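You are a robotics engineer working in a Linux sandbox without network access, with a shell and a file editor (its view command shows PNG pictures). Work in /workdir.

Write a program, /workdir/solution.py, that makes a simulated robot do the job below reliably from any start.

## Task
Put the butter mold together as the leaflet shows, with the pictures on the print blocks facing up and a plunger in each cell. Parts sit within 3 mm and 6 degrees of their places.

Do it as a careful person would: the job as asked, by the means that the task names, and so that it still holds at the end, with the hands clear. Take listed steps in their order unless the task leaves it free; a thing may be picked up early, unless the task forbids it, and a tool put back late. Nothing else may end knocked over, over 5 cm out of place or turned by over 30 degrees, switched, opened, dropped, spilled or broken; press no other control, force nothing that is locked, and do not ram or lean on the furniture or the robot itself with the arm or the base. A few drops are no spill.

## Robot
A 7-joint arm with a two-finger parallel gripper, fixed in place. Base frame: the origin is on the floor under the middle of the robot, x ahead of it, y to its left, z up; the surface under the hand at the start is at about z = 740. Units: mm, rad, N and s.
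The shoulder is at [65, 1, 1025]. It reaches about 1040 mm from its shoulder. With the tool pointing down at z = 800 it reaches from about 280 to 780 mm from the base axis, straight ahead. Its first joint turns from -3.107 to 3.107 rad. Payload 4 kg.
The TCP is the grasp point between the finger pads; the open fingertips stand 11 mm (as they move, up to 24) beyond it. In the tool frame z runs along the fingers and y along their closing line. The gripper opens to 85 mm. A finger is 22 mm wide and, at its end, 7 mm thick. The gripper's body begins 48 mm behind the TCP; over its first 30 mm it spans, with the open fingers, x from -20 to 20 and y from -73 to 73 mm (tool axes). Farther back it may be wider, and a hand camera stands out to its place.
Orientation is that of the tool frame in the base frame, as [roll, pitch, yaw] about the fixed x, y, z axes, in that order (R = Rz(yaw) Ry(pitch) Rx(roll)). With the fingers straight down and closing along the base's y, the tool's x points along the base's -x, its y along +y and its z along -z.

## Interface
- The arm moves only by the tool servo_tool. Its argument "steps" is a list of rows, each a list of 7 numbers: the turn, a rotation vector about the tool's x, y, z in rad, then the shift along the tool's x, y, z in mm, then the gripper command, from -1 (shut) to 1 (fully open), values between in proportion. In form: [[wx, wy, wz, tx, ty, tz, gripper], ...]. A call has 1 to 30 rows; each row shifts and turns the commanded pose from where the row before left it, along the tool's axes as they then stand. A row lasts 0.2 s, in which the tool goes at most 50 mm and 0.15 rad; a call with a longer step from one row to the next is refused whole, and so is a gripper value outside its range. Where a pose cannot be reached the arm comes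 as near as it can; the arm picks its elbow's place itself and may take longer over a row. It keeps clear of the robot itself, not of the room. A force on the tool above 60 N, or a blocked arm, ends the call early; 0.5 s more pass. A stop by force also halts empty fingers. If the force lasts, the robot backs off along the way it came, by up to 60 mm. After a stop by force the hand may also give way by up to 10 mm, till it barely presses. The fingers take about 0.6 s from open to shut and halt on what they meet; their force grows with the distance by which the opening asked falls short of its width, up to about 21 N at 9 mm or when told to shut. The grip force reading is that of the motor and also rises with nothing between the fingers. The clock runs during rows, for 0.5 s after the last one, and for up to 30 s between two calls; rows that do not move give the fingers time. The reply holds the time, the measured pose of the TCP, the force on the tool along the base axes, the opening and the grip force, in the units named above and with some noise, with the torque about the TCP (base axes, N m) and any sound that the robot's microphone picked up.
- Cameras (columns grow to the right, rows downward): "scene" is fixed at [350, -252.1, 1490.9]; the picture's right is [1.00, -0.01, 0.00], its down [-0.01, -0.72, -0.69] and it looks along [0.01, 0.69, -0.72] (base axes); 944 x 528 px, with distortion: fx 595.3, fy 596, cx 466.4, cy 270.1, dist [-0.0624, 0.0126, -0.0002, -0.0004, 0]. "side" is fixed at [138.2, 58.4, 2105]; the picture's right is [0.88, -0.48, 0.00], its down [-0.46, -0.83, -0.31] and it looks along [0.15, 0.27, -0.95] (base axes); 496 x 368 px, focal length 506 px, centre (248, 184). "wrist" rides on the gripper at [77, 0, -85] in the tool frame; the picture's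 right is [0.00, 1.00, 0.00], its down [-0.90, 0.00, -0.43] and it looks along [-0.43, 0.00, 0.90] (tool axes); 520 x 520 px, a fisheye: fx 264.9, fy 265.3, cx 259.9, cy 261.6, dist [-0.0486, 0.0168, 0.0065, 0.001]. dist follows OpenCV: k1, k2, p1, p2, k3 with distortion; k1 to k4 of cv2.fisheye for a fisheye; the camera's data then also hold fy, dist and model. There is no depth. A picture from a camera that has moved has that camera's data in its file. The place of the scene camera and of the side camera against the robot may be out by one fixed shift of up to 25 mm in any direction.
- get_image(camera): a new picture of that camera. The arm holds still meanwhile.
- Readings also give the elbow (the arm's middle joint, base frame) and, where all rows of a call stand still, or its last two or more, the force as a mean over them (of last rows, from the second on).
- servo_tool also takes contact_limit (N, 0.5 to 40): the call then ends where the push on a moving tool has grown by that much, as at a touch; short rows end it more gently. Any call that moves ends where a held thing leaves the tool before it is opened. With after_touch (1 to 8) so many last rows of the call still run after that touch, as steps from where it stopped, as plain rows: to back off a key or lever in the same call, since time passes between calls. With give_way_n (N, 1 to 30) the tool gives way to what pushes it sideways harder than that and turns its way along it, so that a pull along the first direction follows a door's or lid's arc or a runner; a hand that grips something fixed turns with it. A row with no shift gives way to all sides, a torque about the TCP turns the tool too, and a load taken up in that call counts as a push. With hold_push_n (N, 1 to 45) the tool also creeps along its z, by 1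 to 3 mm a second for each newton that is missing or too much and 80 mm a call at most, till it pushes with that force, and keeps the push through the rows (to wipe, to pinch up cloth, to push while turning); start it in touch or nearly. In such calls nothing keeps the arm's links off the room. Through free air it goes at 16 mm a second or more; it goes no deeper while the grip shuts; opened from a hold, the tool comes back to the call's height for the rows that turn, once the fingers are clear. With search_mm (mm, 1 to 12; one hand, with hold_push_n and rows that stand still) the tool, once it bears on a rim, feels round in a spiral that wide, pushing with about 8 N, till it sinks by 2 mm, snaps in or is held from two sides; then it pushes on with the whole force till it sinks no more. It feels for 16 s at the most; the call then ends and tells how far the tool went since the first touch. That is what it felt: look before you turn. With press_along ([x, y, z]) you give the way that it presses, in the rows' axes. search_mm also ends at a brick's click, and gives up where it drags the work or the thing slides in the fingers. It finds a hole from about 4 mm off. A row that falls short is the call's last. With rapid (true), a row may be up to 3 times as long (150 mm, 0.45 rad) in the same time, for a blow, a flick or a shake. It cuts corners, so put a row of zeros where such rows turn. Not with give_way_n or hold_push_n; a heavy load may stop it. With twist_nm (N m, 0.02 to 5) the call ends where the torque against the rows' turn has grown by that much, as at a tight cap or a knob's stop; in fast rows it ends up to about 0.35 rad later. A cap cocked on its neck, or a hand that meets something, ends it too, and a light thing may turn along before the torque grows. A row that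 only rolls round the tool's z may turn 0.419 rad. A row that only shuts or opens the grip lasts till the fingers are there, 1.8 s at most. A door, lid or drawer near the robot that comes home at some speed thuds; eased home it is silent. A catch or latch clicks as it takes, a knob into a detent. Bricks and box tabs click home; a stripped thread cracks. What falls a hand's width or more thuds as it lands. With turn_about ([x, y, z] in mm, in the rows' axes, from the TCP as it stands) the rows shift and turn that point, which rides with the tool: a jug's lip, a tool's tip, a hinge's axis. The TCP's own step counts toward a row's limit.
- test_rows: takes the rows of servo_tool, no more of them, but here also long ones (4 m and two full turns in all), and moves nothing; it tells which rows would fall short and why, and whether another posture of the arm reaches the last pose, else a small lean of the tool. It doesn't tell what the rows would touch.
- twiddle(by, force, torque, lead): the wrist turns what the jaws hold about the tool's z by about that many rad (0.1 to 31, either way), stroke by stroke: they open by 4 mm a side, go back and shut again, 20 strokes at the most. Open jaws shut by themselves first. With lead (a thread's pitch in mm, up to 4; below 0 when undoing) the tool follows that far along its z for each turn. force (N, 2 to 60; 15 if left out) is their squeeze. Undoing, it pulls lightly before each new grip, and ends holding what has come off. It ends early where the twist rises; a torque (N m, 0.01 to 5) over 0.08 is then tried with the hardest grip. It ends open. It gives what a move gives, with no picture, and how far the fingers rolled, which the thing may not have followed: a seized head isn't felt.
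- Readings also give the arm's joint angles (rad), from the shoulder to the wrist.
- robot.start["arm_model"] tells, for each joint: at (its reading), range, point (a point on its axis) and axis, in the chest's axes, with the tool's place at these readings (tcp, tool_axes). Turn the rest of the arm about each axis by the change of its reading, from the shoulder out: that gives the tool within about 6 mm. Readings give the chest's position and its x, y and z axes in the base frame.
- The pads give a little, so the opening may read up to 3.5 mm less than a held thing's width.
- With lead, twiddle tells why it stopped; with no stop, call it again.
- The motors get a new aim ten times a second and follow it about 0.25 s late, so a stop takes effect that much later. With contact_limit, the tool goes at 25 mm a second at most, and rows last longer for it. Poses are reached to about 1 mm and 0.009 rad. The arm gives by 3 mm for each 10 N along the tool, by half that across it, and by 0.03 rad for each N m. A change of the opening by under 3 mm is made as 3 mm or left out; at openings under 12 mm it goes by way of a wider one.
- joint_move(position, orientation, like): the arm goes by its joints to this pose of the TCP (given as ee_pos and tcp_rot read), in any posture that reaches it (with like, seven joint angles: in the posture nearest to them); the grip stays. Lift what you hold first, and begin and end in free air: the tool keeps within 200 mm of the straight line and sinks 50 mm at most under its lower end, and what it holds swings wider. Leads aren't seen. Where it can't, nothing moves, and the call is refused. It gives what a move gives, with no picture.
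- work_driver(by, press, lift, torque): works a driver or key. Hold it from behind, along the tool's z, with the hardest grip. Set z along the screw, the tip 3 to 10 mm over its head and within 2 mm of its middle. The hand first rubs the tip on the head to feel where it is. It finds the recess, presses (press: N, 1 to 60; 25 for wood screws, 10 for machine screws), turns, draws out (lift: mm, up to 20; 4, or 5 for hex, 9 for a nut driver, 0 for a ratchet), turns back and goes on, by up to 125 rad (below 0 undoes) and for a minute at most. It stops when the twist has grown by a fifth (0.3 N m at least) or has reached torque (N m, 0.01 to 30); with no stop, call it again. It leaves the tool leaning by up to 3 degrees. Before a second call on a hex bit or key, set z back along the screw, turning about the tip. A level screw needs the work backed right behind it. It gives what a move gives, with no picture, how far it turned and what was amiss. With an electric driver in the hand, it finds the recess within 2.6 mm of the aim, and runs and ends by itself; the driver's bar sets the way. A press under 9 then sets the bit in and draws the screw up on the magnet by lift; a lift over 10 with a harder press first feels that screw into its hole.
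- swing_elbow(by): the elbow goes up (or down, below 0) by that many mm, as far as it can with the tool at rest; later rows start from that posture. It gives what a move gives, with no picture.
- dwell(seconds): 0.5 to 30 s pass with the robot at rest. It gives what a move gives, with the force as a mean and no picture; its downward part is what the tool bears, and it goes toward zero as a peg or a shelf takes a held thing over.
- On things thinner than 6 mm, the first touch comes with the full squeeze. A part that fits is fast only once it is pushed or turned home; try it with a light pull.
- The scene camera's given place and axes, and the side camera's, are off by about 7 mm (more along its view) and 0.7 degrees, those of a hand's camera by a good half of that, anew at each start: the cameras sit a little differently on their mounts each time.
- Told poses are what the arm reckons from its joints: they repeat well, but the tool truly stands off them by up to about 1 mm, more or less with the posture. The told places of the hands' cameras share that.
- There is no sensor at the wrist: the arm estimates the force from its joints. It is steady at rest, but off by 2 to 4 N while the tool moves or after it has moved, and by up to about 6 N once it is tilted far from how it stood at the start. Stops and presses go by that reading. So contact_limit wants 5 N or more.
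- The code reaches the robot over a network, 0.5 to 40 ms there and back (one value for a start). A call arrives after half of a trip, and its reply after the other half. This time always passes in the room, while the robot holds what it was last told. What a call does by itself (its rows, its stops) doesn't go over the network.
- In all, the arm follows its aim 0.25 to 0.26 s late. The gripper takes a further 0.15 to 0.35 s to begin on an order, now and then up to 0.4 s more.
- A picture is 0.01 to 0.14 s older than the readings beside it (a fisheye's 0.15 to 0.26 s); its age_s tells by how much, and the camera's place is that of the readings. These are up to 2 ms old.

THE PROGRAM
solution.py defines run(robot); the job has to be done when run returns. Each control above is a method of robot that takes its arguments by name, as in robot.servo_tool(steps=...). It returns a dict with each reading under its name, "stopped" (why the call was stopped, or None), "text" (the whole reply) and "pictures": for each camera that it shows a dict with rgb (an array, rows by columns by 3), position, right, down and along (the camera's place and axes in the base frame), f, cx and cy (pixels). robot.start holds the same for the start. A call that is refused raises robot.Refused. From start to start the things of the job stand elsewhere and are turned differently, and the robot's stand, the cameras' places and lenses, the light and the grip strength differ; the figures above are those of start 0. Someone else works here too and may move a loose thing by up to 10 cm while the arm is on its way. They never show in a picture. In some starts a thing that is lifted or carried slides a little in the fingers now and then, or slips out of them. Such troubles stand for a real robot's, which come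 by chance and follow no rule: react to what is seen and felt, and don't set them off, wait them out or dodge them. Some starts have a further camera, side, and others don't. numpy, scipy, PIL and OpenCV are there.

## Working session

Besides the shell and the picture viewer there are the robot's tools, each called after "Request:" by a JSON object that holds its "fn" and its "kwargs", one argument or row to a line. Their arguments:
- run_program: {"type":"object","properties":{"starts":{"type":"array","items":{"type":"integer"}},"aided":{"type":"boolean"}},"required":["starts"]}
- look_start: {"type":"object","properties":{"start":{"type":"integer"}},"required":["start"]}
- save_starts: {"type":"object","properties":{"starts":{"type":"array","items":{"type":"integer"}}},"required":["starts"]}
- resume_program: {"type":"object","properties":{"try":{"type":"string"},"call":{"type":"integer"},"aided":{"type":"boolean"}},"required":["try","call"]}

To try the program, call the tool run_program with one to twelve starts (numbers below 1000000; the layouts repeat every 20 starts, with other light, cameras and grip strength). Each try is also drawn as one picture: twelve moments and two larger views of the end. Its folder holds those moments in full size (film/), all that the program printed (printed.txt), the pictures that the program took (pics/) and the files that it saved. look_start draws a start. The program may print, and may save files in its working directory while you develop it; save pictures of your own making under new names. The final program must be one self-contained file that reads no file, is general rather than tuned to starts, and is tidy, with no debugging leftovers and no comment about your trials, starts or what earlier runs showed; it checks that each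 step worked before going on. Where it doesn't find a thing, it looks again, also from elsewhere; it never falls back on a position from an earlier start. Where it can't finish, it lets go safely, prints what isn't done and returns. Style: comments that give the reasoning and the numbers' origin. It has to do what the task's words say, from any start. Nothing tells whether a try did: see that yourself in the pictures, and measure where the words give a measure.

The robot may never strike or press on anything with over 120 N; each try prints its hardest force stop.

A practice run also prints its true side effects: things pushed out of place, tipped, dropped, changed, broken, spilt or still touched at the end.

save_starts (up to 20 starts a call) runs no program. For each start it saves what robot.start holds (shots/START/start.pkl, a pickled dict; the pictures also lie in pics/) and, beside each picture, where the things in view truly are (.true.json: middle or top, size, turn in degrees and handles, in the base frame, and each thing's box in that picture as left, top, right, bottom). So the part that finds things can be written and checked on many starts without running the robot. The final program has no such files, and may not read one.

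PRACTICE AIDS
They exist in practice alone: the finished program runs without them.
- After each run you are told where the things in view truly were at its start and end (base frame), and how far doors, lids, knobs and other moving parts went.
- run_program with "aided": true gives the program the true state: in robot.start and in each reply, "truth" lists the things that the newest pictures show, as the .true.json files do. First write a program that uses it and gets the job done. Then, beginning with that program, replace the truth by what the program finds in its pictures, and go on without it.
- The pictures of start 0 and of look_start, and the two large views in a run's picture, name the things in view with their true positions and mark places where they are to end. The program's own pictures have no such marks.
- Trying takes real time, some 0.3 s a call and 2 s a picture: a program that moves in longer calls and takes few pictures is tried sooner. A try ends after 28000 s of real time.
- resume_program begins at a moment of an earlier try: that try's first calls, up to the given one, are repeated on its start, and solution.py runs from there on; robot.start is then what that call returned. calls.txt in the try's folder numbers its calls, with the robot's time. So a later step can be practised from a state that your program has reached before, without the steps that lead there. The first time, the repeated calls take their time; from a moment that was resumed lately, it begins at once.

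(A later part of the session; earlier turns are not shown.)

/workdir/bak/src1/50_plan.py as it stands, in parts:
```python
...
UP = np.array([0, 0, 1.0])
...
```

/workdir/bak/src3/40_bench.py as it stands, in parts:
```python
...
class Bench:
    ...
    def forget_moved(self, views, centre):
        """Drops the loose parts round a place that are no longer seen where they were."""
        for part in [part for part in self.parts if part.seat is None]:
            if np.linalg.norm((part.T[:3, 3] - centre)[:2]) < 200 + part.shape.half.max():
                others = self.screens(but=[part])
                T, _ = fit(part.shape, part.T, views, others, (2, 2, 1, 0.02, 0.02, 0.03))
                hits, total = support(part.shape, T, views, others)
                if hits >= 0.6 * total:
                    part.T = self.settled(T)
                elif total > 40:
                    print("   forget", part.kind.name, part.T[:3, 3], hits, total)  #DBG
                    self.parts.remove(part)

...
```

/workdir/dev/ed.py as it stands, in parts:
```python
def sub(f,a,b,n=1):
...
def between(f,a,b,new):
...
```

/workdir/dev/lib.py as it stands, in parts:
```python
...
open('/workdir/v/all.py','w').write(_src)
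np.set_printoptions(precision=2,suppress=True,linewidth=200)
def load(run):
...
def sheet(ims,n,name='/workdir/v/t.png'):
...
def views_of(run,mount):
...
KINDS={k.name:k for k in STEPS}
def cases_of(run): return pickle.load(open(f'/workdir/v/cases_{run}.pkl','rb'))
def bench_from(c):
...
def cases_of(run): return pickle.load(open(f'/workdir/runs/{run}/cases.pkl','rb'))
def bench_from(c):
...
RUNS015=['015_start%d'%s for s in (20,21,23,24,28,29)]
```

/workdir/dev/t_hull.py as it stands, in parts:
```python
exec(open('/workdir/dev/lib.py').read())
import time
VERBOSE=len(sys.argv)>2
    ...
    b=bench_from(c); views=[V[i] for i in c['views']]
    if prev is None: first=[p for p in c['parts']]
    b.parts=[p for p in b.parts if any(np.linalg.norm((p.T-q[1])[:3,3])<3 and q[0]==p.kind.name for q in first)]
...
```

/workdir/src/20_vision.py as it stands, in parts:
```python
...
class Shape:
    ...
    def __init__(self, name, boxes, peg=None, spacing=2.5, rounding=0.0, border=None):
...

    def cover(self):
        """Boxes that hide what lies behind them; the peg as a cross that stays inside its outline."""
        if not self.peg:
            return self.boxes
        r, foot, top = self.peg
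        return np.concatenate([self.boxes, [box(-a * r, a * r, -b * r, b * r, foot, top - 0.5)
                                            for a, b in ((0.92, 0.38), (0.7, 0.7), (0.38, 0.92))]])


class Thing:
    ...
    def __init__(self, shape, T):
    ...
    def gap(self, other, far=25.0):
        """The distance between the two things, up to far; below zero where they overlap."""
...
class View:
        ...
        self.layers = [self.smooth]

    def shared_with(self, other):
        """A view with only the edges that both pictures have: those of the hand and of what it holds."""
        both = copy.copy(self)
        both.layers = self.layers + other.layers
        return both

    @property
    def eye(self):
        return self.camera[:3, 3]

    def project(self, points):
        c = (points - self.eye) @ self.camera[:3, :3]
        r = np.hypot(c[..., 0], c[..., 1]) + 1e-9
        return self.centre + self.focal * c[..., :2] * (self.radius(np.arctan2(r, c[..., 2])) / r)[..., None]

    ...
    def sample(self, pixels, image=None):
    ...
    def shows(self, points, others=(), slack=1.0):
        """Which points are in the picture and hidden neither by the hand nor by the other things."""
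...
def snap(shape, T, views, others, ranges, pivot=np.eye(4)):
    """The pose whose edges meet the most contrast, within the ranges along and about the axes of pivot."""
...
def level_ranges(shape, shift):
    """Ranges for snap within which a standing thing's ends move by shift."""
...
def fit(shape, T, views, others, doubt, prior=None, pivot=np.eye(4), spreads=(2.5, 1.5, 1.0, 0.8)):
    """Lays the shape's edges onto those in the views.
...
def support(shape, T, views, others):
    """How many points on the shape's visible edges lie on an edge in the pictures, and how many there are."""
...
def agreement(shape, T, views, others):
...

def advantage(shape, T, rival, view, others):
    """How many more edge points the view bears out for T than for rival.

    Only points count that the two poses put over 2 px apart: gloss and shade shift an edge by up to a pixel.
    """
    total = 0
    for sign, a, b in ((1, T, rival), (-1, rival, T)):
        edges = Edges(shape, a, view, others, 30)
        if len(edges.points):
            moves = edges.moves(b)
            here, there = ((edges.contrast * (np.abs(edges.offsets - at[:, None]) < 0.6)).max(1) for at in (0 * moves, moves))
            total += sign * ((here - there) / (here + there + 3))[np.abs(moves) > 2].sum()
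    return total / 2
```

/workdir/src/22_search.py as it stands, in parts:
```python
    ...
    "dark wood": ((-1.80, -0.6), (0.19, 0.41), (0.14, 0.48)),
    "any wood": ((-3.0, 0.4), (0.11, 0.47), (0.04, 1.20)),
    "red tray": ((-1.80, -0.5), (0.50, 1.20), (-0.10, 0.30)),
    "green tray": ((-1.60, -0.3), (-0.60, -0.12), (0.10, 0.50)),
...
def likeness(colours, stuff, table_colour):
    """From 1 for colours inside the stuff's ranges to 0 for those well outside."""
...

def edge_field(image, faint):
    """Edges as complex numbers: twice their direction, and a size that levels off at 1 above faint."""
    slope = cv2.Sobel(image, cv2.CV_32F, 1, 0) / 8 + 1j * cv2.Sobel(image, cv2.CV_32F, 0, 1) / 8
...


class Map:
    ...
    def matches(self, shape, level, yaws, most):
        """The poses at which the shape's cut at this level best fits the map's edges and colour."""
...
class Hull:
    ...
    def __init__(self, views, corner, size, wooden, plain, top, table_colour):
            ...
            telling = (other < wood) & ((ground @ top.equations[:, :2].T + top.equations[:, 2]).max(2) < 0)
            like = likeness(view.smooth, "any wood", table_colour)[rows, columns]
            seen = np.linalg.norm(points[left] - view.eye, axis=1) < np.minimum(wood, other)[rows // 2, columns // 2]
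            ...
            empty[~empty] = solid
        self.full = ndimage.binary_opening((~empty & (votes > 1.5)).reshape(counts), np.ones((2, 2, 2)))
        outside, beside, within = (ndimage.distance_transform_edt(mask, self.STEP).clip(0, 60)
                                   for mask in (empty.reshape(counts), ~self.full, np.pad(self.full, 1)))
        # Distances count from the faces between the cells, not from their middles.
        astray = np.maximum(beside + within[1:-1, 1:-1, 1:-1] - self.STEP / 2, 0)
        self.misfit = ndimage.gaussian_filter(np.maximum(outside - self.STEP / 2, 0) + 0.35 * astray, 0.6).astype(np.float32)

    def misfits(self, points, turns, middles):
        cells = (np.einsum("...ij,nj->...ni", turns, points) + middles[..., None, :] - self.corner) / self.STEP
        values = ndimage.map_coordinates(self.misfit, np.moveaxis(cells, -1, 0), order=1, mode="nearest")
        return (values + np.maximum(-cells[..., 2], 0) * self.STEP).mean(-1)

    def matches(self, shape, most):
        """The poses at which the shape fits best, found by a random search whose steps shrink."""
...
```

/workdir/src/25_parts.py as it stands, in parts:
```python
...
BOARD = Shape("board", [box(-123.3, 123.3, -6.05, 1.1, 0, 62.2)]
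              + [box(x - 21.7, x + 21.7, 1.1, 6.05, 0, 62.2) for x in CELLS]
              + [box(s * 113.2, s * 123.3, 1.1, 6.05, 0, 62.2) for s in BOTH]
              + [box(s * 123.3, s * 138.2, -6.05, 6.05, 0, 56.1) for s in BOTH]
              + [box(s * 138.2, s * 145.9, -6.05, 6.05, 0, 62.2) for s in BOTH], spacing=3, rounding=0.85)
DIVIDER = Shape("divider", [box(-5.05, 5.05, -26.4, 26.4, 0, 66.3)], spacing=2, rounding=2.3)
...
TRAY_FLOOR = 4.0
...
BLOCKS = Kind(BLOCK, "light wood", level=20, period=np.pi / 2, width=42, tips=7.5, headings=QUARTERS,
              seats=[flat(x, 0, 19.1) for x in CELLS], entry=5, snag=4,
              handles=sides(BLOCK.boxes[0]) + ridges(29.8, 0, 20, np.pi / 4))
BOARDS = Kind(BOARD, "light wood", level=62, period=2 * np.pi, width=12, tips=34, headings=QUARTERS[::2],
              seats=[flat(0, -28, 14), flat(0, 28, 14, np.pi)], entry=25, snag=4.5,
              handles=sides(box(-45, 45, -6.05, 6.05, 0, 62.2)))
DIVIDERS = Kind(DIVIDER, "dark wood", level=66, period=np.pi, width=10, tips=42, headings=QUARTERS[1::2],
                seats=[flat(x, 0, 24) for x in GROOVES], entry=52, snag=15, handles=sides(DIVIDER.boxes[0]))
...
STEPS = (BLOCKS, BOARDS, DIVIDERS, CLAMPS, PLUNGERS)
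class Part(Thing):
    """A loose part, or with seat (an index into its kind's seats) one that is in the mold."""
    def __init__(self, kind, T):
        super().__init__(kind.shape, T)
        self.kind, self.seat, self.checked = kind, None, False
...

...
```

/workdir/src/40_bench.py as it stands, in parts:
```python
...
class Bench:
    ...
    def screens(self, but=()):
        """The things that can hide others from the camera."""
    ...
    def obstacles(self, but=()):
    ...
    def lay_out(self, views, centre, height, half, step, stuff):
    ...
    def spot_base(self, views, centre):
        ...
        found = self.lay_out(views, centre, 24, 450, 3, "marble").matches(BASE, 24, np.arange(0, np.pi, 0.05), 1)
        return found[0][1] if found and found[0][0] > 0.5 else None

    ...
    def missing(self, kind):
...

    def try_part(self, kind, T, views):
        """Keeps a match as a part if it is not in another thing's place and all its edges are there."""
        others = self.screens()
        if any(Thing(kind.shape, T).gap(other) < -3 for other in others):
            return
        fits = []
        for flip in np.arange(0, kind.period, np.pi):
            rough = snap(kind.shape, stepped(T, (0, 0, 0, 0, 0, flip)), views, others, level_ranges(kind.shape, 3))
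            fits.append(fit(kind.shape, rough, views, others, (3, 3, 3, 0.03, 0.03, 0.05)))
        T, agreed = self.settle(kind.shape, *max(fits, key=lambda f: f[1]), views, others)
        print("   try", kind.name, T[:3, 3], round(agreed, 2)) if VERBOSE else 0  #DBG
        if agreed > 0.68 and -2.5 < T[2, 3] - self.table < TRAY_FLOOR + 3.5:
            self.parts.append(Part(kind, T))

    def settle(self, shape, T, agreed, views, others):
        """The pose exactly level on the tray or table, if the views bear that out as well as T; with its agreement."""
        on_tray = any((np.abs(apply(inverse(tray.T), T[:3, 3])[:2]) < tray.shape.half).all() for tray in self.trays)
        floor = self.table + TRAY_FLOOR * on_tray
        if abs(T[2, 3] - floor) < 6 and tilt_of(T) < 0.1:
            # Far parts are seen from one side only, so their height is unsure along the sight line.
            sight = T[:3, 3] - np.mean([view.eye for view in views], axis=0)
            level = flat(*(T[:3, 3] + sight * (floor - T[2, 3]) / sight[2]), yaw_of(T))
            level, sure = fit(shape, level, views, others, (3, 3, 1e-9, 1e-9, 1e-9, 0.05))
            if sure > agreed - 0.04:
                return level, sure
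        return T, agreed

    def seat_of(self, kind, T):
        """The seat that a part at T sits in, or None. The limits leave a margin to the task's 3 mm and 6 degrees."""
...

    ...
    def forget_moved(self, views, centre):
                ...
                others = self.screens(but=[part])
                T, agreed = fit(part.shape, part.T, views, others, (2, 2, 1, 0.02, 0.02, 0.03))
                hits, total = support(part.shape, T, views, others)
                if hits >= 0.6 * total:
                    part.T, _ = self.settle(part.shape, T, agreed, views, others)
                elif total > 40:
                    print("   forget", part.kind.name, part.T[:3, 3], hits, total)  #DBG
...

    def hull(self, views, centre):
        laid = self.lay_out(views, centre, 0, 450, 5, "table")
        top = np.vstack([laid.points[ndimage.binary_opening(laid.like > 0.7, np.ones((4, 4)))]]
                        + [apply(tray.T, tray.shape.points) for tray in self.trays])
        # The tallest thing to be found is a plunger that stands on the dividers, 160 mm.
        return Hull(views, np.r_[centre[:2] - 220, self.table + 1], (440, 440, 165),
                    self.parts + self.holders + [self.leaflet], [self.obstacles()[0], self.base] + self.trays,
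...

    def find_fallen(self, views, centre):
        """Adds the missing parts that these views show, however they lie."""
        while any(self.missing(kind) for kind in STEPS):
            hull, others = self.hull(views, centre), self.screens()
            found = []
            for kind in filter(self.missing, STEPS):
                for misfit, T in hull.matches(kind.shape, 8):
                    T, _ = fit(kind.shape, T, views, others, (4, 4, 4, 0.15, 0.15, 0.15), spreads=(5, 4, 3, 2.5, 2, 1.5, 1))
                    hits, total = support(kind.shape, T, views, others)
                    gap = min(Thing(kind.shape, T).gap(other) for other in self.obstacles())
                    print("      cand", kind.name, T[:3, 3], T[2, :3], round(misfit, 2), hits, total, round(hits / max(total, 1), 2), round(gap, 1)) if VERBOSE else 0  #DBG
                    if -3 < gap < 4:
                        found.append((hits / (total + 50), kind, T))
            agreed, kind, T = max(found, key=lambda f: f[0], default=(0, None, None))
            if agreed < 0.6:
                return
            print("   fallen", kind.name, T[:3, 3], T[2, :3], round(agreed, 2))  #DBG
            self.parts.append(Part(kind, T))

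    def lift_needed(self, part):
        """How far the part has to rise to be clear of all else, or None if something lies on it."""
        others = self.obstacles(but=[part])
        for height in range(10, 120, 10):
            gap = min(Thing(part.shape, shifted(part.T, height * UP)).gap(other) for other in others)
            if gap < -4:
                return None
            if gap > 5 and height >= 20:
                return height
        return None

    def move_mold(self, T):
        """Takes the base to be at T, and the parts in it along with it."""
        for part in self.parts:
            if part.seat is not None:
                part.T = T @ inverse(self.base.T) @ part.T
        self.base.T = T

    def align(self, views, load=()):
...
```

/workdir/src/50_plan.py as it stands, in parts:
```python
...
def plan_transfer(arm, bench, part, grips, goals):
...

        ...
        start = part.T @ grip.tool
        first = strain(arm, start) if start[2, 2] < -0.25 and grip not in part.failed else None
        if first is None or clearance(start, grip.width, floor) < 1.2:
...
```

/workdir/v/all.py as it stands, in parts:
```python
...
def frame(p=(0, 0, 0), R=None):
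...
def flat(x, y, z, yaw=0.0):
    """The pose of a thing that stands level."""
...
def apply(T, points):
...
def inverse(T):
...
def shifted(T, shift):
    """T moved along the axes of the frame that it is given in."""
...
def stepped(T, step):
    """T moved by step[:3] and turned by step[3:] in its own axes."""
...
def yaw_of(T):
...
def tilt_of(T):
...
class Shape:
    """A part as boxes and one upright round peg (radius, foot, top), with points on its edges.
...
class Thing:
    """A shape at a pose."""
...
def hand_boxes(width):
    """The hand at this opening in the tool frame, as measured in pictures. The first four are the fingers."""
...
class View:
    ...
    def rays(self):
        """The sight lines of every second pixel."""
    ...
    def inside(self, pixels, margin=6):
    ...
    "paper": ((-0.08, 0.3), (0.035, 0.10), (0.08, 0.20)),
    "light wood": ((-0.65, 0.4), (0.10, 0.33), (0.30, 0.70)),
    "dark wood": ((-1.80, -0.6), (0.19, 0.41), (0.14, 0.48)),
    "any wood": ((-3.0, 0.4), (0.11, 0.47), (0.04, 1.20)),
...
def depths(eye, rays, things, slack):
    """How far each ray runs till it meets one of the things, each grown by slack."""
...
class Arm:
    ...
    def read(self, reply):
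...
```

View /workdir/v/t.png

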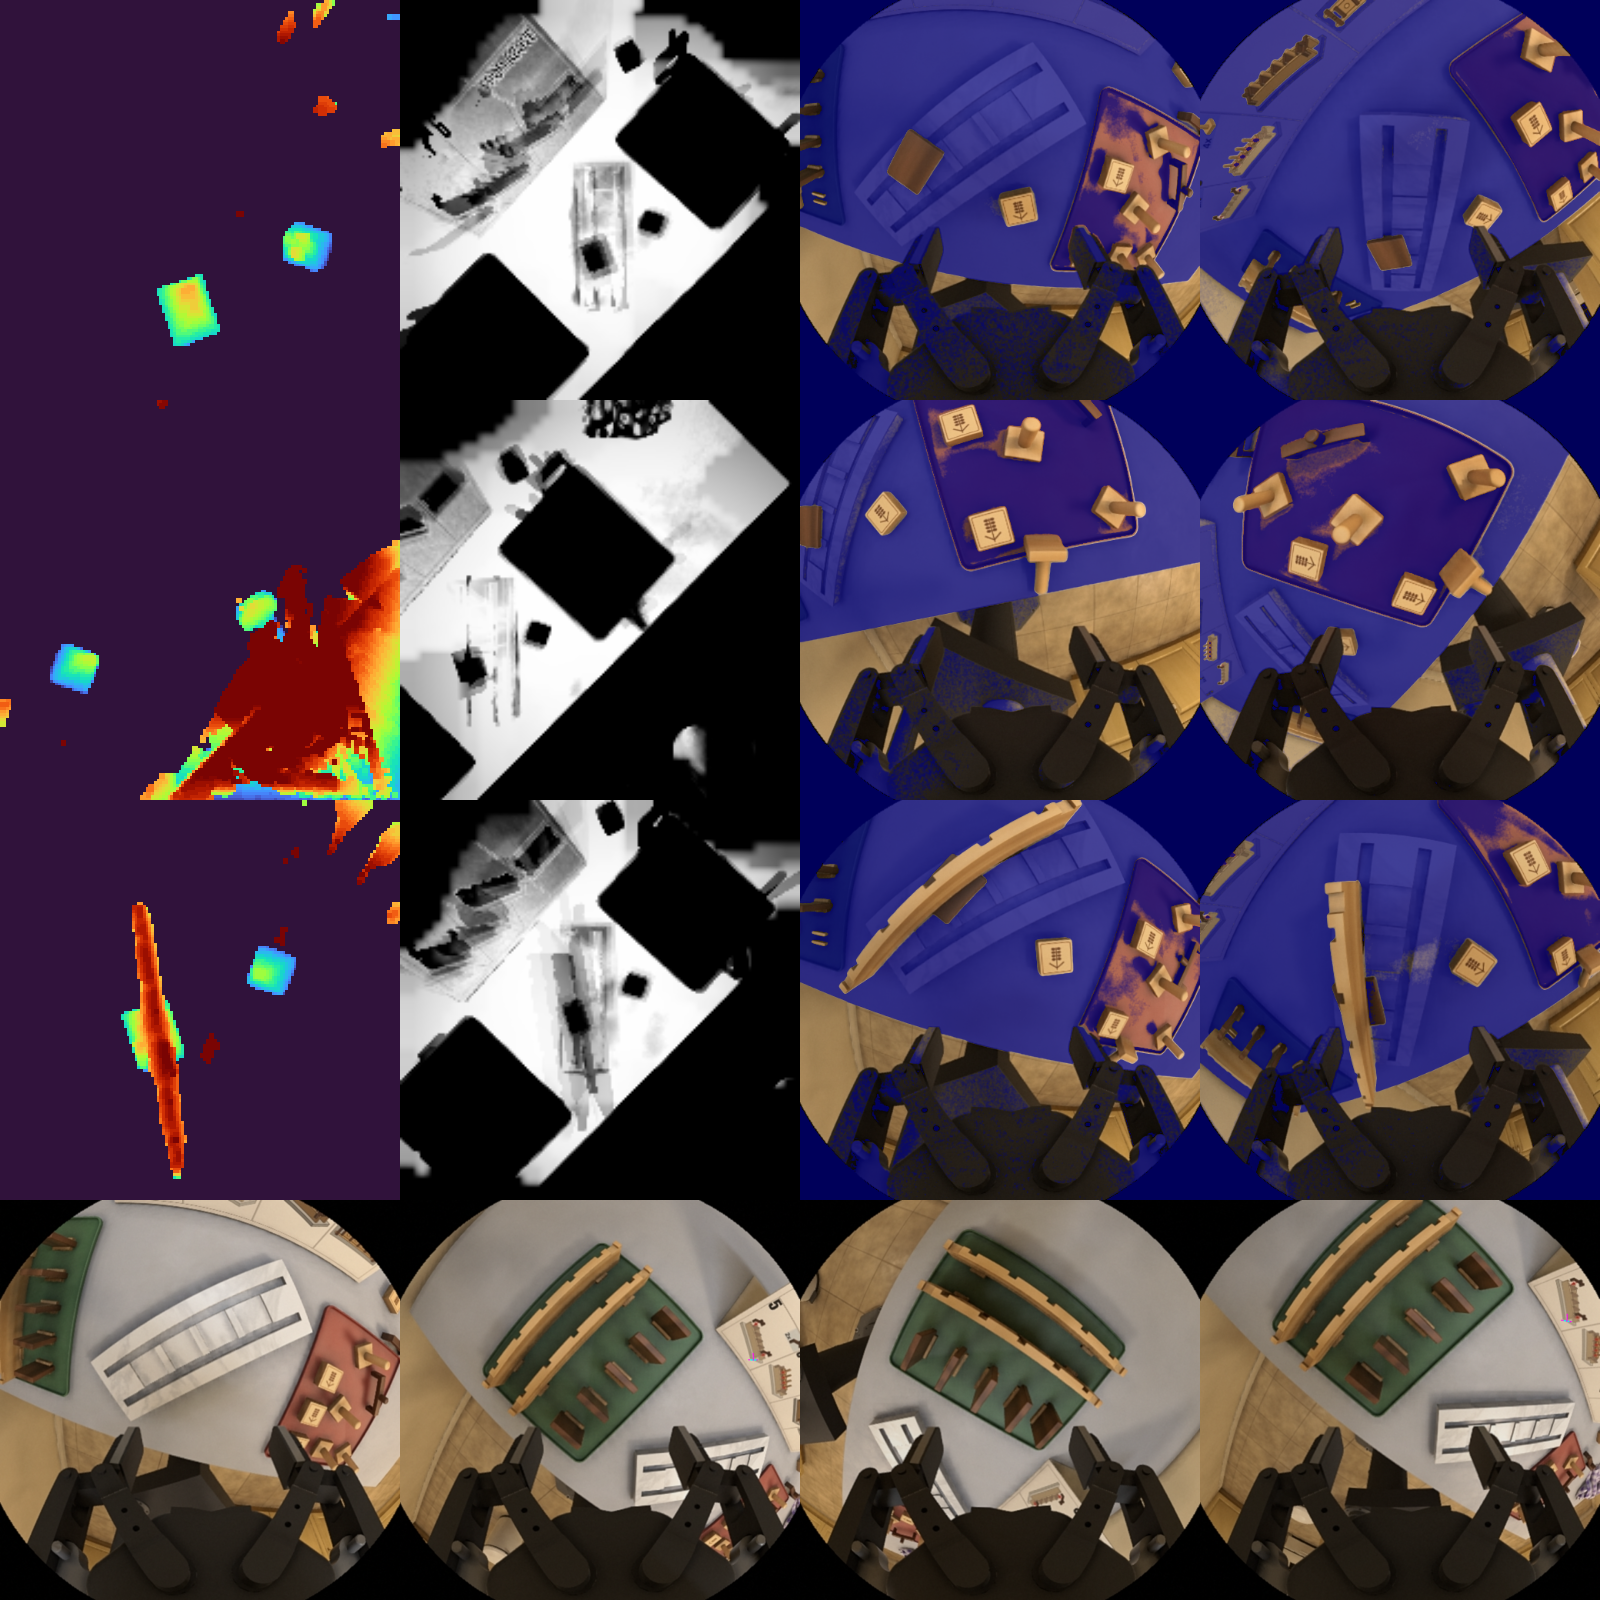

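```bash
cd /workdir && cat > dev/t2.py <<'E'
exec(open('/workdir/dev/lib.py').read())
D={k:[] for k in ('light','dark','red','green','base')}
for r in RUNS015+['014_start5','014_start18'][:0]:
    C=cases_of(r); V=views_of(r,C[0]['mount']); c=C[0]; b=bench_from(c)
    for i in sorted(V)[10:18]+c['views']:
        v=V[i]; rays=v.rays(); hand=Thing(Shape("hand", hand_boxes(v.width)[:-2], spacing=99), v.tool)
        G={'light':[p for p in b.parts if p.kind.stuff=='light wood'],'dark':[p for p in b.parts if p.kind.stuff=='dark wood'],'red':b.trays[1:],'green':b.trays[:1],'base':[b.base],'x':[hand,b.leaflet]+b.holders}
        big={k:depths(v.eye,rays,g,3) for k,g in G.items()}; F=np.log(np.maximum(v.smooth[::2,::2],4)/b.colour)
        ok=v.inside(np.dstack(np.meshgrid(np.arange(0,520,2),np.arange(0,520,2))))
        for k in D:
            d=depths(v.eye,rays,G[k],-1.5); m=ok&(d<350)&(d<np.min([x for j,x in big.items() if j!=k and (k not in('light','dark') or j in('light','dark','x'))],axis=0))
            f=F[m]; D[k].append(np.c_[f[:,1],f[:,0]-f[:,1],f[:,1]-f[:,2]])
ims=[]
for ax in ((1,2,(-0.4,1.2),(-0.3,1.3)),(1,0,(-0.4,1.2),(-3,1))):
    for ks in (('light','dark','red'),('base','dark','green')):
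        im=np.zeros((160,160,3))
        for ch,k in enumerate(ks):
            f=np.vstack(D[k]); H=np.histogram2d(f[:,ax[1]],f[:,ax[0]],160,(ax[3],ax[2]))[0]; im[...,ch]=np.log1p(H)/np.log1p(H.max())
        im=cv2.resize((im[::-1]*255).astype(np.uint8),(640,640),interpolation=cv2.INTER_NEAREST)
        for x in np.arange(-0.4,1.2,0.2): p=int((x+0.4)*400); cv2.line(im,(p,0),(p,640),(70,70,70)); cv2.putText(im,'%.1f'%x,(p+2,635),0,0.45,(255,255,255))
        for y in (np.arange(-0.2,1.3,0.2) if ax[1]==2 else np.arange(-3,1,0.5)): p=640-int((y-ax[3][0])/(ax[3][1]-ax[3][0])*640); cv2.line(im,(0,p),(640,p),(70,70,70)); cv2.putText(im,'%.1f'%y,(2,p-2),0,0.45,(255,255,255))
        ims.append(im)
sheet(ims,2)
E
python3 dev/t2.py
```

```text
(no output)
```

View /workdir/v/t.png

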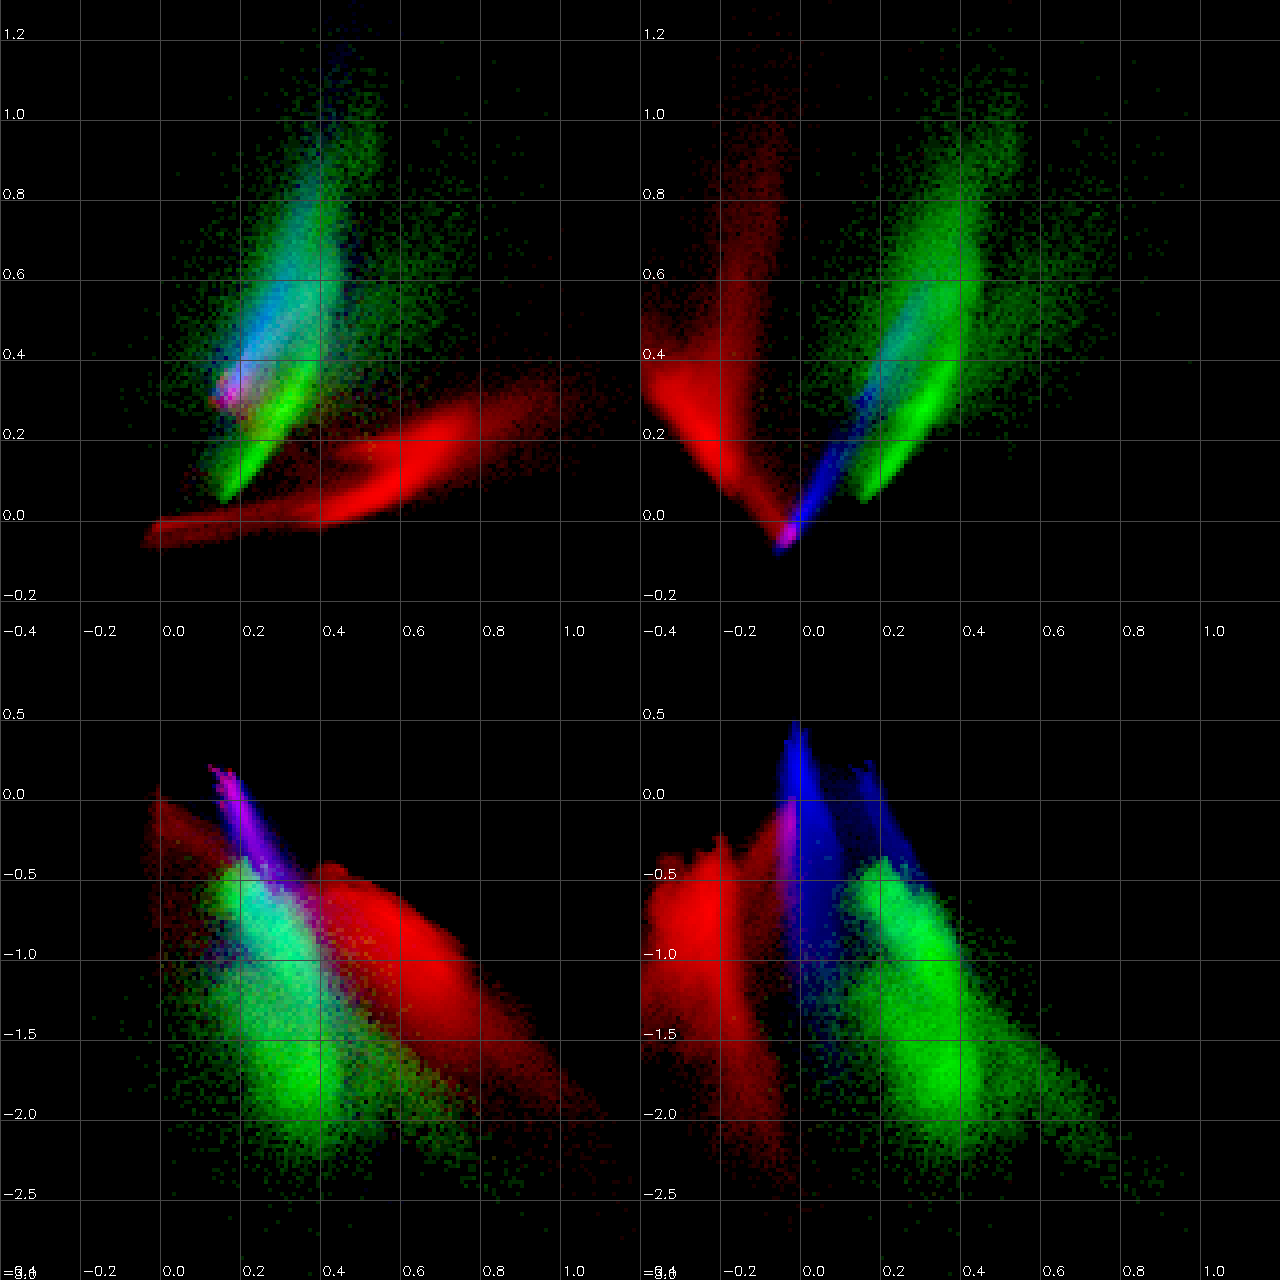

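```bash
cd /workdir && python3 - <<'E'
exec(open('dev/ed.py').read())
f='src/22_search.py'
sub(f,'''    "any wood": ((-3.0, 0.4), (0.11, 0.47), (0.04, 1.20)),
''','')
sub(f,'''def edge_field(''','''def woodiness(colours, table_colour):
    """Like likeness, for either wood in any light: redder than the greys, and yellower than the red tray."""
    r, g, b = np.moveaxis(np.log(np.maximum(colours, 4) / table_colour), -1, 0)
    return np.clip(1 + np.minimum(r - g - 0.12, g - b - 0.75 * (r - g) + 0.08) / 0.04, 0, 1)


def edge_field(''')
sub(f,'likeness(view.smooth, "any wood", table_colour)','woodiness(view.smooth, table_colour)')
between(f,'        self.full = ndimage','    def misfits','''        self.full = ndimage.binary_opening((~empty & (votes > 1.5)).reshape(counts), np.ones((2, 2, 2)))
        outside, beside, within = (ndimage.distance_transform_edt(mask, self.STEP)
                                   for mask in (empty.reshape(counts), ~self.full, np.pad(self.full, 1)))
        # Distances count from the faces between the cells, not from their middles.
        astray = np.clip(beside + within[1:-1, 1:-1, 1:-1] - self.STEP / 2, 0, 40)
        self.misfit = ndimage.gaussian_filter(np.maximum(outside - self.STEP / 2, 0) + 0.35 * astray, 0.6)
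        # The hull's separate lumps of over 5 cm3, those that most views agree on first.
        labels, count = ndimage.label(self.full)
        weights = np.bincount(labels.ravel(), votes ** 3)[1:]
        lumps = [np.argwhere(labels == 1 + i) for i in np.argsort(-weights)[:5]]
        self.lumps = [corner + self.STEP * cells for cells in lumps if len(cells) > 185]

''')
between(f,'    def matches(self, shape, most):',None,'''    def matches(self, shape, lump, most):
        """The poses at which the shape fits the lump best, found by a random search whose steps shrink."""
        chance = np.random.default_rng(0)
        middle = shape.skin.mean(0)
        points = chance.permutation(shape.skin - middle)[:70]
        # A turn is measured by how far it moves the points, so a long part turns more freely about its length.
        levers = np.sqrt(points.var(0).sum() - points.var(0))
        turns, middles = Rotation.random(6000, random_state=chance).as_matrix(), chance.choice(lump, 6000)
        misfits = self.misfits(points, turns, middles)
        for size, count in zip(np.geomspace(6, 0.5, 20), np.geomspace(300, 60, 20).astype(int)):
            best = np.argsort(misfits)[:count]
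            steps = chance.normal(0, size, (count, 16, 6))
            steps[:, 0] = 0
            swings = Rotation.from_rotvec(steps[..., 3:].reshape(-1, 3) / levers).as_matrix().reshape(count, 16, 3, 3)
            turns, middles = turns[best, None] @ swings, middles[best, None] + steps[..., :3]
            misfits = self.misfits(points, turns, middles)
            turns, middles, misfits = (a[np.arange(count), misfits.argmin(1)] for a in (turns, middles, misfits))
        found = []
        for i in np.argsort(misfits):
            T = frame(middles[i] - turns[i] @ middle, turns[i])
            if len(found) < most and misfits[i] < 4 and all(
                    cKDTree(apply(other, shape.skin)).query(apply(T, shape.skin))[0].max() > 6 for _, other in found):
                found.append((misfits[i], T))
        return found
''')
sub(f,'np.einsum("...ij,nj->...ni", turns, points)','points @ np.swapaxes(turns, -1, -2)')
f='src/20_vision.py'
sub(f,'''    def cover(self):''','''    def flipped(self, T, axis):
        """T with the shape turned over about one of its axes, so that it takes up the same room."""
        middle = frame(self.bounds[0].mean(0))
        return stepped(T @ middle, np.pi * np.eye(6)[3 + axis]) @ inverse(middle)

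    def cover(self):''')
sub(f,'''def advantage(''','''def ink(shape, T, views, others):
    """The share of dark dots in the middle of the shape's top, from the squarest view of it; None if it is hidden."""
    line = np.linspace(-13, 13, 18)
    points = apply(T, [(x, y, shape.height + 0.2) for x in line for y in line])
    best, share = 0.25, None
    for view in views:
        seen, sight = view.shows(points, others), view.eye - points.mean(0)
        quality = seen.mean() * sight @ T[:3, 2] / np.linalg.norm(sight)
        if quality > best:
            greys = view.sample(view.project(points[seen])[None])[0].mean(1)
            best, share = quality, (greys < 0.8 * np.quantile(greys, 0.8)).mean()
    return share


def advantage(''')
f='src/40_bench.py'
between(f,'        laid = self.lay_out(views, centre, 0, 450, 5, "table")','        # The tallest','''        laid = self.lay_out(views, centre, 0, 450, 5, "table")
        labels, _ = ndimage.label(laid.like > 0.7)
        top = np.vstack([laid.points[labels == 1 + np.bincount(labels.ravel(), minlength=2)[1:].argmax()]]
                        + [apply(tray.T, tray.shape.points) for tray in self.trays])
''')
between(f,'    def find_fallen(','    def lift_needed','''    def find_fallen(self, views, centre):
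        """Adds the missing parts that these views show, however they lie."""
        while any(self.missing(kind) for kind in STEPS):
            hull, others = self.hull(views, centre), self.screens()
            found = []
            for kind, lump in itertools.product(filter(self.missing, STEPS), hull.lumps):
                for misfit, rough in hull.matches(kind.shape, lump, 2 if kind is BOARDS else 6):
                    # The hull is too coarse to show a board's grooves and notches.
                    for T in [rough] + [BOARD.flipped(rough, axis) for axis in range(3) if kind is BOARDS]:
                        T, _ = fit(kind.shape, T, views, others, (4, 4, 4, 0.15, 0.15, 0.15), spreads=(5, 4, 3, 2.5, 2, 1.5, 1))
                        print("      cand", kind.name, len(lump), T[:3, 3], T[2, :3], round(misfit, 2), support(kind.shape, T, views, others), round(evidence(kind.shape, T, views, others), 2), round(self.gap_of(kind.shape, T), 1)) if VERBOSE else 0  #DBG
                        if -3 < self.gap_of(kind.shape, T) < 4:
                            found.append((evidence(kind.shape, T, views, others), kind, T))
            sure, kind, T = max(found, key=lambda f: f[0], default=(0, None, None))
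            if sure < 0.6:
                return
            self.add(kind, T, views)
            print("   fallen", kind.name, self.parts[-1].T[:3, 3], self.parts[-1].T[2, :3], round(sure, 2), self.parts[-1].level, self.parts[-1].seat)  #DBG

    def gap_of(self, shape, T):
        return min(Thing(shape, T).gap(other) for other in self.obstacles())

    def add(self, kind, T, views):
        """Takes note of a part that was seen at T."""
        shape, others = kind.shape, self.screens()
        if kind is BLOCKS:
            # The picture darkens a third of its side's middle, the grain next to none of the other's.
            shares = [ink(shape, pose, views, others) for pose in (T, shape.flipped(T, 0))]
            print("   ink", shares) if VERBOSE else 0  #DBG
            top, bottom = (0.12 if share is None else share for share in shares)
            T = T if top >= bottom else shape.flipped(T, 0)
        part = Part(kind, T)
        part.T = self.settle(shape, part.T, views, others)
        part.seat = self.seat_of(kind, part.T)
        self.parts.append(part)

''')
between(f,'    def try_part(self','    def seat_of','''    def try_part(self, kind, T, views):
        """Keeps a match as a part if it is not in another thing's place and all its edges are there."""
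        shape, others = kind.shape, self.screens()
        if self.gap_of(shape, shifted(T, 9 * UP)) < -3:
            return
        fits = []
        for flip in np.arange(0, kind.period, np.pi):
            rough = snap(shape, stepped(T, (0, 0, 0, 0, 0, flip)), views, others, level_ranges(shape, 3))
            fits.append(fit(shape, rough, views, others, (3, 3, 3, 0.03, 0.03, 0.05)))
        T, _ = max(fits, key=lambda f: f[1])
        print("   try", kind.name, T[:3, 3], round(evidence(shape, T, views, others), 2)) if VERBOSE else 0  #DBG
        if evidence(shape, T, views, others) > 0.6 and -2.5 < T[2, 3] - self.table < TRAY_FLOOR + 3.5:
            self.add(kind, T, views)

    def settle(self, shape, T, views, others):
        """The pose exactly level on the tray or table, if the views bear that out as well as T; or else T."""
        on_tray = any((np.abs(apply(inverse(tray.T), T[:3, 3])[:2]) < tray.shape.half).all() for tray in self.trays)
        floor = self.table + TRAY_FLOOR * on_tray
        if abs(T[2, 3] - floor) < 6 and tilt_of(T) < 0.1:
            # Far parts are seen from one side only, so their height is unsure along the sight line.
            sight = T[:3, 3] - np.mean([view.eye for view in views], axis=0)
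            level = flat(*(T[:3, 3] + sight * (floor - T[2, 3]) / sight[2]), yaw_of(T))
            level, agreed = fit(shape, level, views, others, (3, 3, 1e-9, 1e-9, 1e-9, 0.05))
            if agreed > agreement(shape, T, views, others) - 0.04:
                return level
        return T

''')
sub(f,'''                T, agreed = fit(part.shape, part.T, views, others, (2, 2, 1, 0.02, 0.02, 0.03))
                hits, total = support(part.shape, T, views, others)
                if hits >= 0.6 * total:
                    part.T, _ = self.settle(part.shape, T, agreed, views, others)
                elif total > 40:''','''                T, _ = fit(part.shape, part.T, views, others, (2, 2, 1, 0.02, 0.02, 0.03))
                hits, total = support(part.shape, T, views, others)
                if hits > 0.7 * total + 30:
                    part.T = self.settle(part.shape, T, views, others)
                elif hits < 0.65 * total - 30:''')
sub('src/20_vision.py','''def ink(''','''def evidence(shape, T, views, others):
    """Like agreement, but it takes a good many points to reach a high value."""
    hits, total = support(shape, T, views, others)
    return hits / (total + 40)


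def ink(''')
f='src/25_parts.py'
between(f,'        super().__init__(kind.shape, T)','    @property','''        # A divider is the same either way up.
        super().__init__(kind.shape, DIVIDER.flipped(T, 0) if kind is DIVIDERS and T[2, 2] < 0 else T)
        self.kind, self.seat, self.checked = kind, None, False

''')
sub('src/50_plan.py',' and grip not in part.failed else None',' else None')
E
python3 - <<'E'
s=open('/workdir/dev/t_hull.py').read()
s=s.replace("""    if prev is None: first=[p for p in c['parts']]""","""    if prev is None: first=[p for p in c['parts'] if b.leaflet and Thing(KINDS[p[0]].shape,p[1]).gap(b.obstacles()[-1])>0]""")
open('/workdir/dev/t_hull.py','w').write(s)
E
cat > dev/all_hull.sh <<'E'
export OMP_NUM_THREADS=1 OPENBLAS_NUM_THREADS=1; cd /workdir
(for i in 0 2 4; do python3 dev/t_hull.py $i v > v/h$i.txt 2>&1; done) & (for i in 1 3 5; do python3 dev/t_hull.py $i v > v/h$i.txt 2>&1; done); wait
E
sed -i 's/np.set_printoptions(precision=2,suppress=True,linewidth=200)/np.set_printoptions(precision=2,suppress=True,linewidth=200,legacy="1.25")/' dev/lib.py
sh dev/all_hull.sh; for i in 0 1 2 3 4 5; do echo "#### $i"; grep -v cand v/h$i.txt | tr '\n' ' ' | sed 's/  */ /g; s/case/\ncase/g'; echo; done
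```

```text
Still running in the background as job /tmp/bash_jobs.1000/52fb70803ba5 (pid 4593).
```

```bash
cat /tmp/bash_jobs.1000/52fb70803ba5/stdout /tmp/bash_jobs.1000/52fb70803ba5/stderr | sed 's/fallen/+/g; s/forget/-/g; s/False None//g' | cut -c1-420
```

```text
#### 0

case 0 [1, 0, 0, 1, 0] ink [0.3271604938271605, None] + block [311.75 345.35 738.59] [ 0. -0. 1.] 0.88 True None left [0, 0, 0, 1, 0] 16 
case 1 [0, 0, 1, 1, 0] + divider [210.2 464.14 767.39] [ 1. -0.01 0. ] 0.85  left [0, 0, 0, 1, 0] 21 
case 2 [0, 0, 0, 0, 1] left [0, 0, 0, 0, 1] 16 
case 3 [0, 0, 0, 2, 0] + clamp [654.25 302.49 738.59] [0. 0. 1.] 0.87 True None + clamp [566.44 212.61 750.06] [-1. -0. 0.01] 0.86  left [0, 0, 0, 0, 0] 50 
case 4 [0, 1, 0, 0, 0] left [0, 1, 0, 0, 0] 21 
case 5 [0, 1, 1, 0, 0] left [0, 1, 1, 0, 0] 28 
case 6 [0, 1, 1, 0, 1] + plunger [379.29 430.1 762.81] [0. 0.01 1. ] 0.84  left [0, 1, 1, 0, 0] 73 
case 7 [1, 1, 0, 0, 0] ink [0.3333333333333333, None] + block [311.64 345.34 738.59] [-0. 0. 1.] 0.88 True None left [0, 1, 0, 0, 0] 52 
#### 1

case 0 [1, 0, 0, 0, 0] ink [0.30864197530864196, None] + block [486.45 412.67 757.34] [-0.01 -0. 1. ] 0.77  left [0, 0, 0, 0, 0] 10 
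case 1 [0, 0, 1, 0, 0] - divider [232.8 645.76 743.66] 291 814 + divider [257.74 504.13 745.59] [ 0.99 -0.06 0.15] 0.83  + divider [231.35 647.48 743.28] [-0.14 -0. 0.99] 0.71  left [0, 0, 0, 0, 0] 29 
case 2 [0, 0, 0, 0, 1] - block [528.63 225.94 743.66] 100 203 + plunger [526. 411.6 772.08] [-0. -0.46 0.89] 0.79  ink [0.3055555555555556, None] + block [487. 412.74 757.81] [0.02 0. 1. ] 0.86  left [0, 0, 0, 0, 0] 26 
case 3 [0, 0, 0, 1, 0] + clamp [535.88 366.94 763.46] [ 0. -0.01 1. ] 0.85  left [0, 0, 0, 0, 0] 20 
case 4 [0, 1, 0, 0, 0] - divider [274.21 681.7 743.66] 21 137 - divider [275.19 681.1 743.66] 347 945 - divider [257.74 504.13 745.59] 49 736 + board [211.95 564.68 757.2 ] [ 0. 1. -0.02] 0.92  + divider [231.06 646.47 744.2 ] [ 0.15 -0. 0.99] 0.8  + divider [261.02 696.84 743.66] [-0. -0. 1.] 0.79 True None left [0, 0, 1, 0, 0] 100 
case 5 [0, 0, 2, 0, 0] + divider [390.75 359.73 744.19] [ 1. -0.01 0.01] 0.9  left [0, 0, 1, 0, 0] 46 
case 6 [0, 0, 0, 0, 1] - plunger [525.97 411.72 772.21] 275 813 - clamp [535.78 366.74 763.44] 207 1141 + plunger [532.66 413.05 771.05] [0. 0.38 0.92] 0.82  + plunger [494.77 370.19 783.98] [0.65 0.62 0.45] 0.8  + clamp [542.75 343.99 751.3 ] [0.96 0.03 0.26] 0.81  left [0, 0, 0, 0, 0] 119 
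case 7 [1, 0, 0, 0, 0] - plunger [532.66 413.05 771.05] 233 872 - plunger [494.77 370.19 783.98] 144 782 + plunger [516.56 390.75 772.66] [-0.46 0.01 0.89] 0.79  + plunger [549.2 427.65 763.21] [-0. 0. 1.] 0.86  left [1, 0, 0, 0, 0] 94 
#### 2

case 0 [1, 0, 0, 0, 0] ink [None, 0.30246913580246915] + block [569.81 342.51 760.74] [-0.11 -0.02 0.99] 0.87  left [0, 0, 0, 0, 0] 13 
case 1 [0, 0, 1, 0, 0] + divider [506.24 528.81 744.1 ] [1. 0. 0.01] 0.9  left [0, 0, 0, 0, 0] 14 
case 2 [0, 0, 0, 0, 1] + plunger [563.19 -4.72 744.59] [-0.27 0. 0.96] 0.84  left [0, 0, 0, 0, 0] 18 
case 3 [0, 0, 0, 1, 0] + clamp [664.44 47.19 743.35] [-0. 0. 1.] 0.84 True None left [0, 0, 0, 0, 0] 19 
case 4 [0, 1, 0, 0, 0] + board [243.09 530.7 743.35] [-0. 0. 1.] 0.93 True None left [0, 0, 0, 0, 0] 55 
case 5 [0, 0, 1, 0, 0] + divider [446.14 295.64 763.09] [ 0.99 -0.01 0.14] 0.79  left [0, 0, 0, 0, 0] 15 
case 6 [0, 0, 0, 0, 1] + plunger [563.04 -4.53 744.64] [ 0. -0.27 0.96] 0.86  left [0, 0, 0, 0, 0] 28 
#### 3

case 0 [1, 0, 0, 0, 0] ink [None, 0.30246913580246915] + block [ 549.06 -110.55 763.05] [-0.01 0. 1. ] 0.84  left [0, 0, 0, 0, 0] 14 
case 1 [0, 0, 1, 0, 0] - block [ 549.06 -110.55 763.05] 326 601 left [1, 0, 1, 0, 0] 20 
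case 2 [0, 0, 1, 0, 1] + plunger [ 591.65 -144.13 763.53] [0. 0. 1.] 0.83  left [0, 0, 1, 0, 0] 38 
case 3 [0, 0, 1, 1, 0] + clamp [ 542.7 -217.44 756.59] [ 0.99 -0.05 -0.12] 0.78  left [0, 0, 1, 0, 0] 42 
case 4 [0, 1, 1, 0, 0] - divider [585.27 243.55 743.62] 437 851 - divider [530.6 239.84 743.62] 414 902 + board [472.62 275.17 743.62] [0. 0. 1.] 0.88 True None + divider [530. 232.13 743.62] [-0. 0. 1.] 0.76 True None left [0, 0, 2, 0, 0] 82 
case 5 [0, 0, 2, 0, 0] + divider [405.69 13.95 743.82] [1. 0. 0.01] 0.91  + divider [462.96 -38.43 744.23] [1. 0.01 0.01] 0.88  left [0, 0, 0, 0, 0] 32 
case 6 [0, 0, 0, 0, 0] - clamp [ 542.63 -217.39 756.66] 401 1288 left [0, 0, 0, 1, 0] 14 
case 7 [1, 0, 0, 1, 0] ink [None, 0.3333333333333333] + block [ 551.81 -111.58 763.19] [-0.02 0. 1. ] 0.85  left [0, 0, 0, 1, 0] 34 
#### 4

case 0 [1, 0, 0, 0, 0] ink [None, 0.37037037037037035] + block [400.02 458.82 761.14] [-0. -1. 0.] 0.92  left [0, 0, 0, 0, 0] 16 
case 1 [0, 0, 1, 0, 0] + divider [131.48 528.39 744.45] [ 1. -0.01 0.01] 0.86  left [0, 0, 0, 0, 0] 16 
case 2 [0, 0, 0, 0, 1] - divider [206.93 682.3 743.38] 224 420 + divider [131.66 528.26 744.4 ] [1. 0. 0.01] 0.92  + plunger [364.11 505.79 763.71] [-0. -0. 1.] 0.89  left [0, 0, 0, 0, 0] 43 
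case 3 [0, 0, 0, 1, 0] + clamp [640.91 386.87 746.3 ] [ 1. -0. -0.] 0.95  left [0, 0, 0, 0, 0] 26 
case 4 [0, 1, 0, 0, 0] - divider [205.13 682.53 743.38] 297 657 - divider [131.66 528.26 744.4 ] 343 640 + board [160.23 609.45 756.02] [-0. 1. 0.01] 0.96  + divider [197.77 690.24 743.38] [-0. 0. 1.] 0.85 True None left [0, 0, 1, 0, 0] 106 
case 5 [0, 0, 2, 0, 0] + divider [170.15 473.96 744.87] [-1. 0.01 0.01] 0.89  + divider [ 75.99 643.71 769.79] [-0. 1. 0.01] 0.76  left [0, 0, 0, 0, 0] 35 
case 6 [0, 0, 0, 0, 1] + plunger [226.07 263.07 763.31] [ 0.02 0.98 -0.22] 0.85  left [0, 0, 0, 0, 0] 13 
case 7 [1, 0, 0, 0, 0] ink [0.5432098765432098, None] + block [400.18 458.89 760.91] [-0. 1. -0.] 0.89  left [0, 0, 0, 0, 0] 18 
#### 5

case 0 [1, 0, 0, 0, 0] ink [0.30246913580246915, None] + block [405.37 397.24 757.87] [ 0.01 -0. 1. ] 0.82  left [0, 0, 0, 0, 0] 10 
case 1 [0, 0, 1, 0, 0] + divider [258.02 362.11 766.4 ] [-0.01 -1. 0. ] 0.87  left [0, 0, 0, 0, 0] 11 
case 2 [0, 0, 0, 0, 1] - plunger [512.22 162.84 743.44] 206 724 + plunger [473.5 188.38 754.57] [-0.55 -0.01 0.84] 0.78  + plunger [515.68 162.51 743.44] [ 0. -0. 1.] 0.8 True None left [0, 0, 0, 0, 0] 22 
case 3 [0, 1, 0, 1, 0] - divider [142.29 600.09 743.44] 233 977 + clamp [258.8 549.29 763.63] [-0.01 -0. 1. ] 0.86  left [0, 1, 1, 0, 0] 79 
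case 4 [0, 1, 2, 0, 0] - divider [258.59 361.97 766.03] 107 930 left [0, 1, 3, 0, 0] 21 
case 5 [0, 1, 3, 0, 1] + plunger [469.42 325.4 762.49] [ 0.99 -0. -0.14] 0.87  left [0, 1, 3, 0, 0] 50 
case 6 [0, 1, 3, 0, 0] left [0, 1, 3, 0, 0] 23 
```

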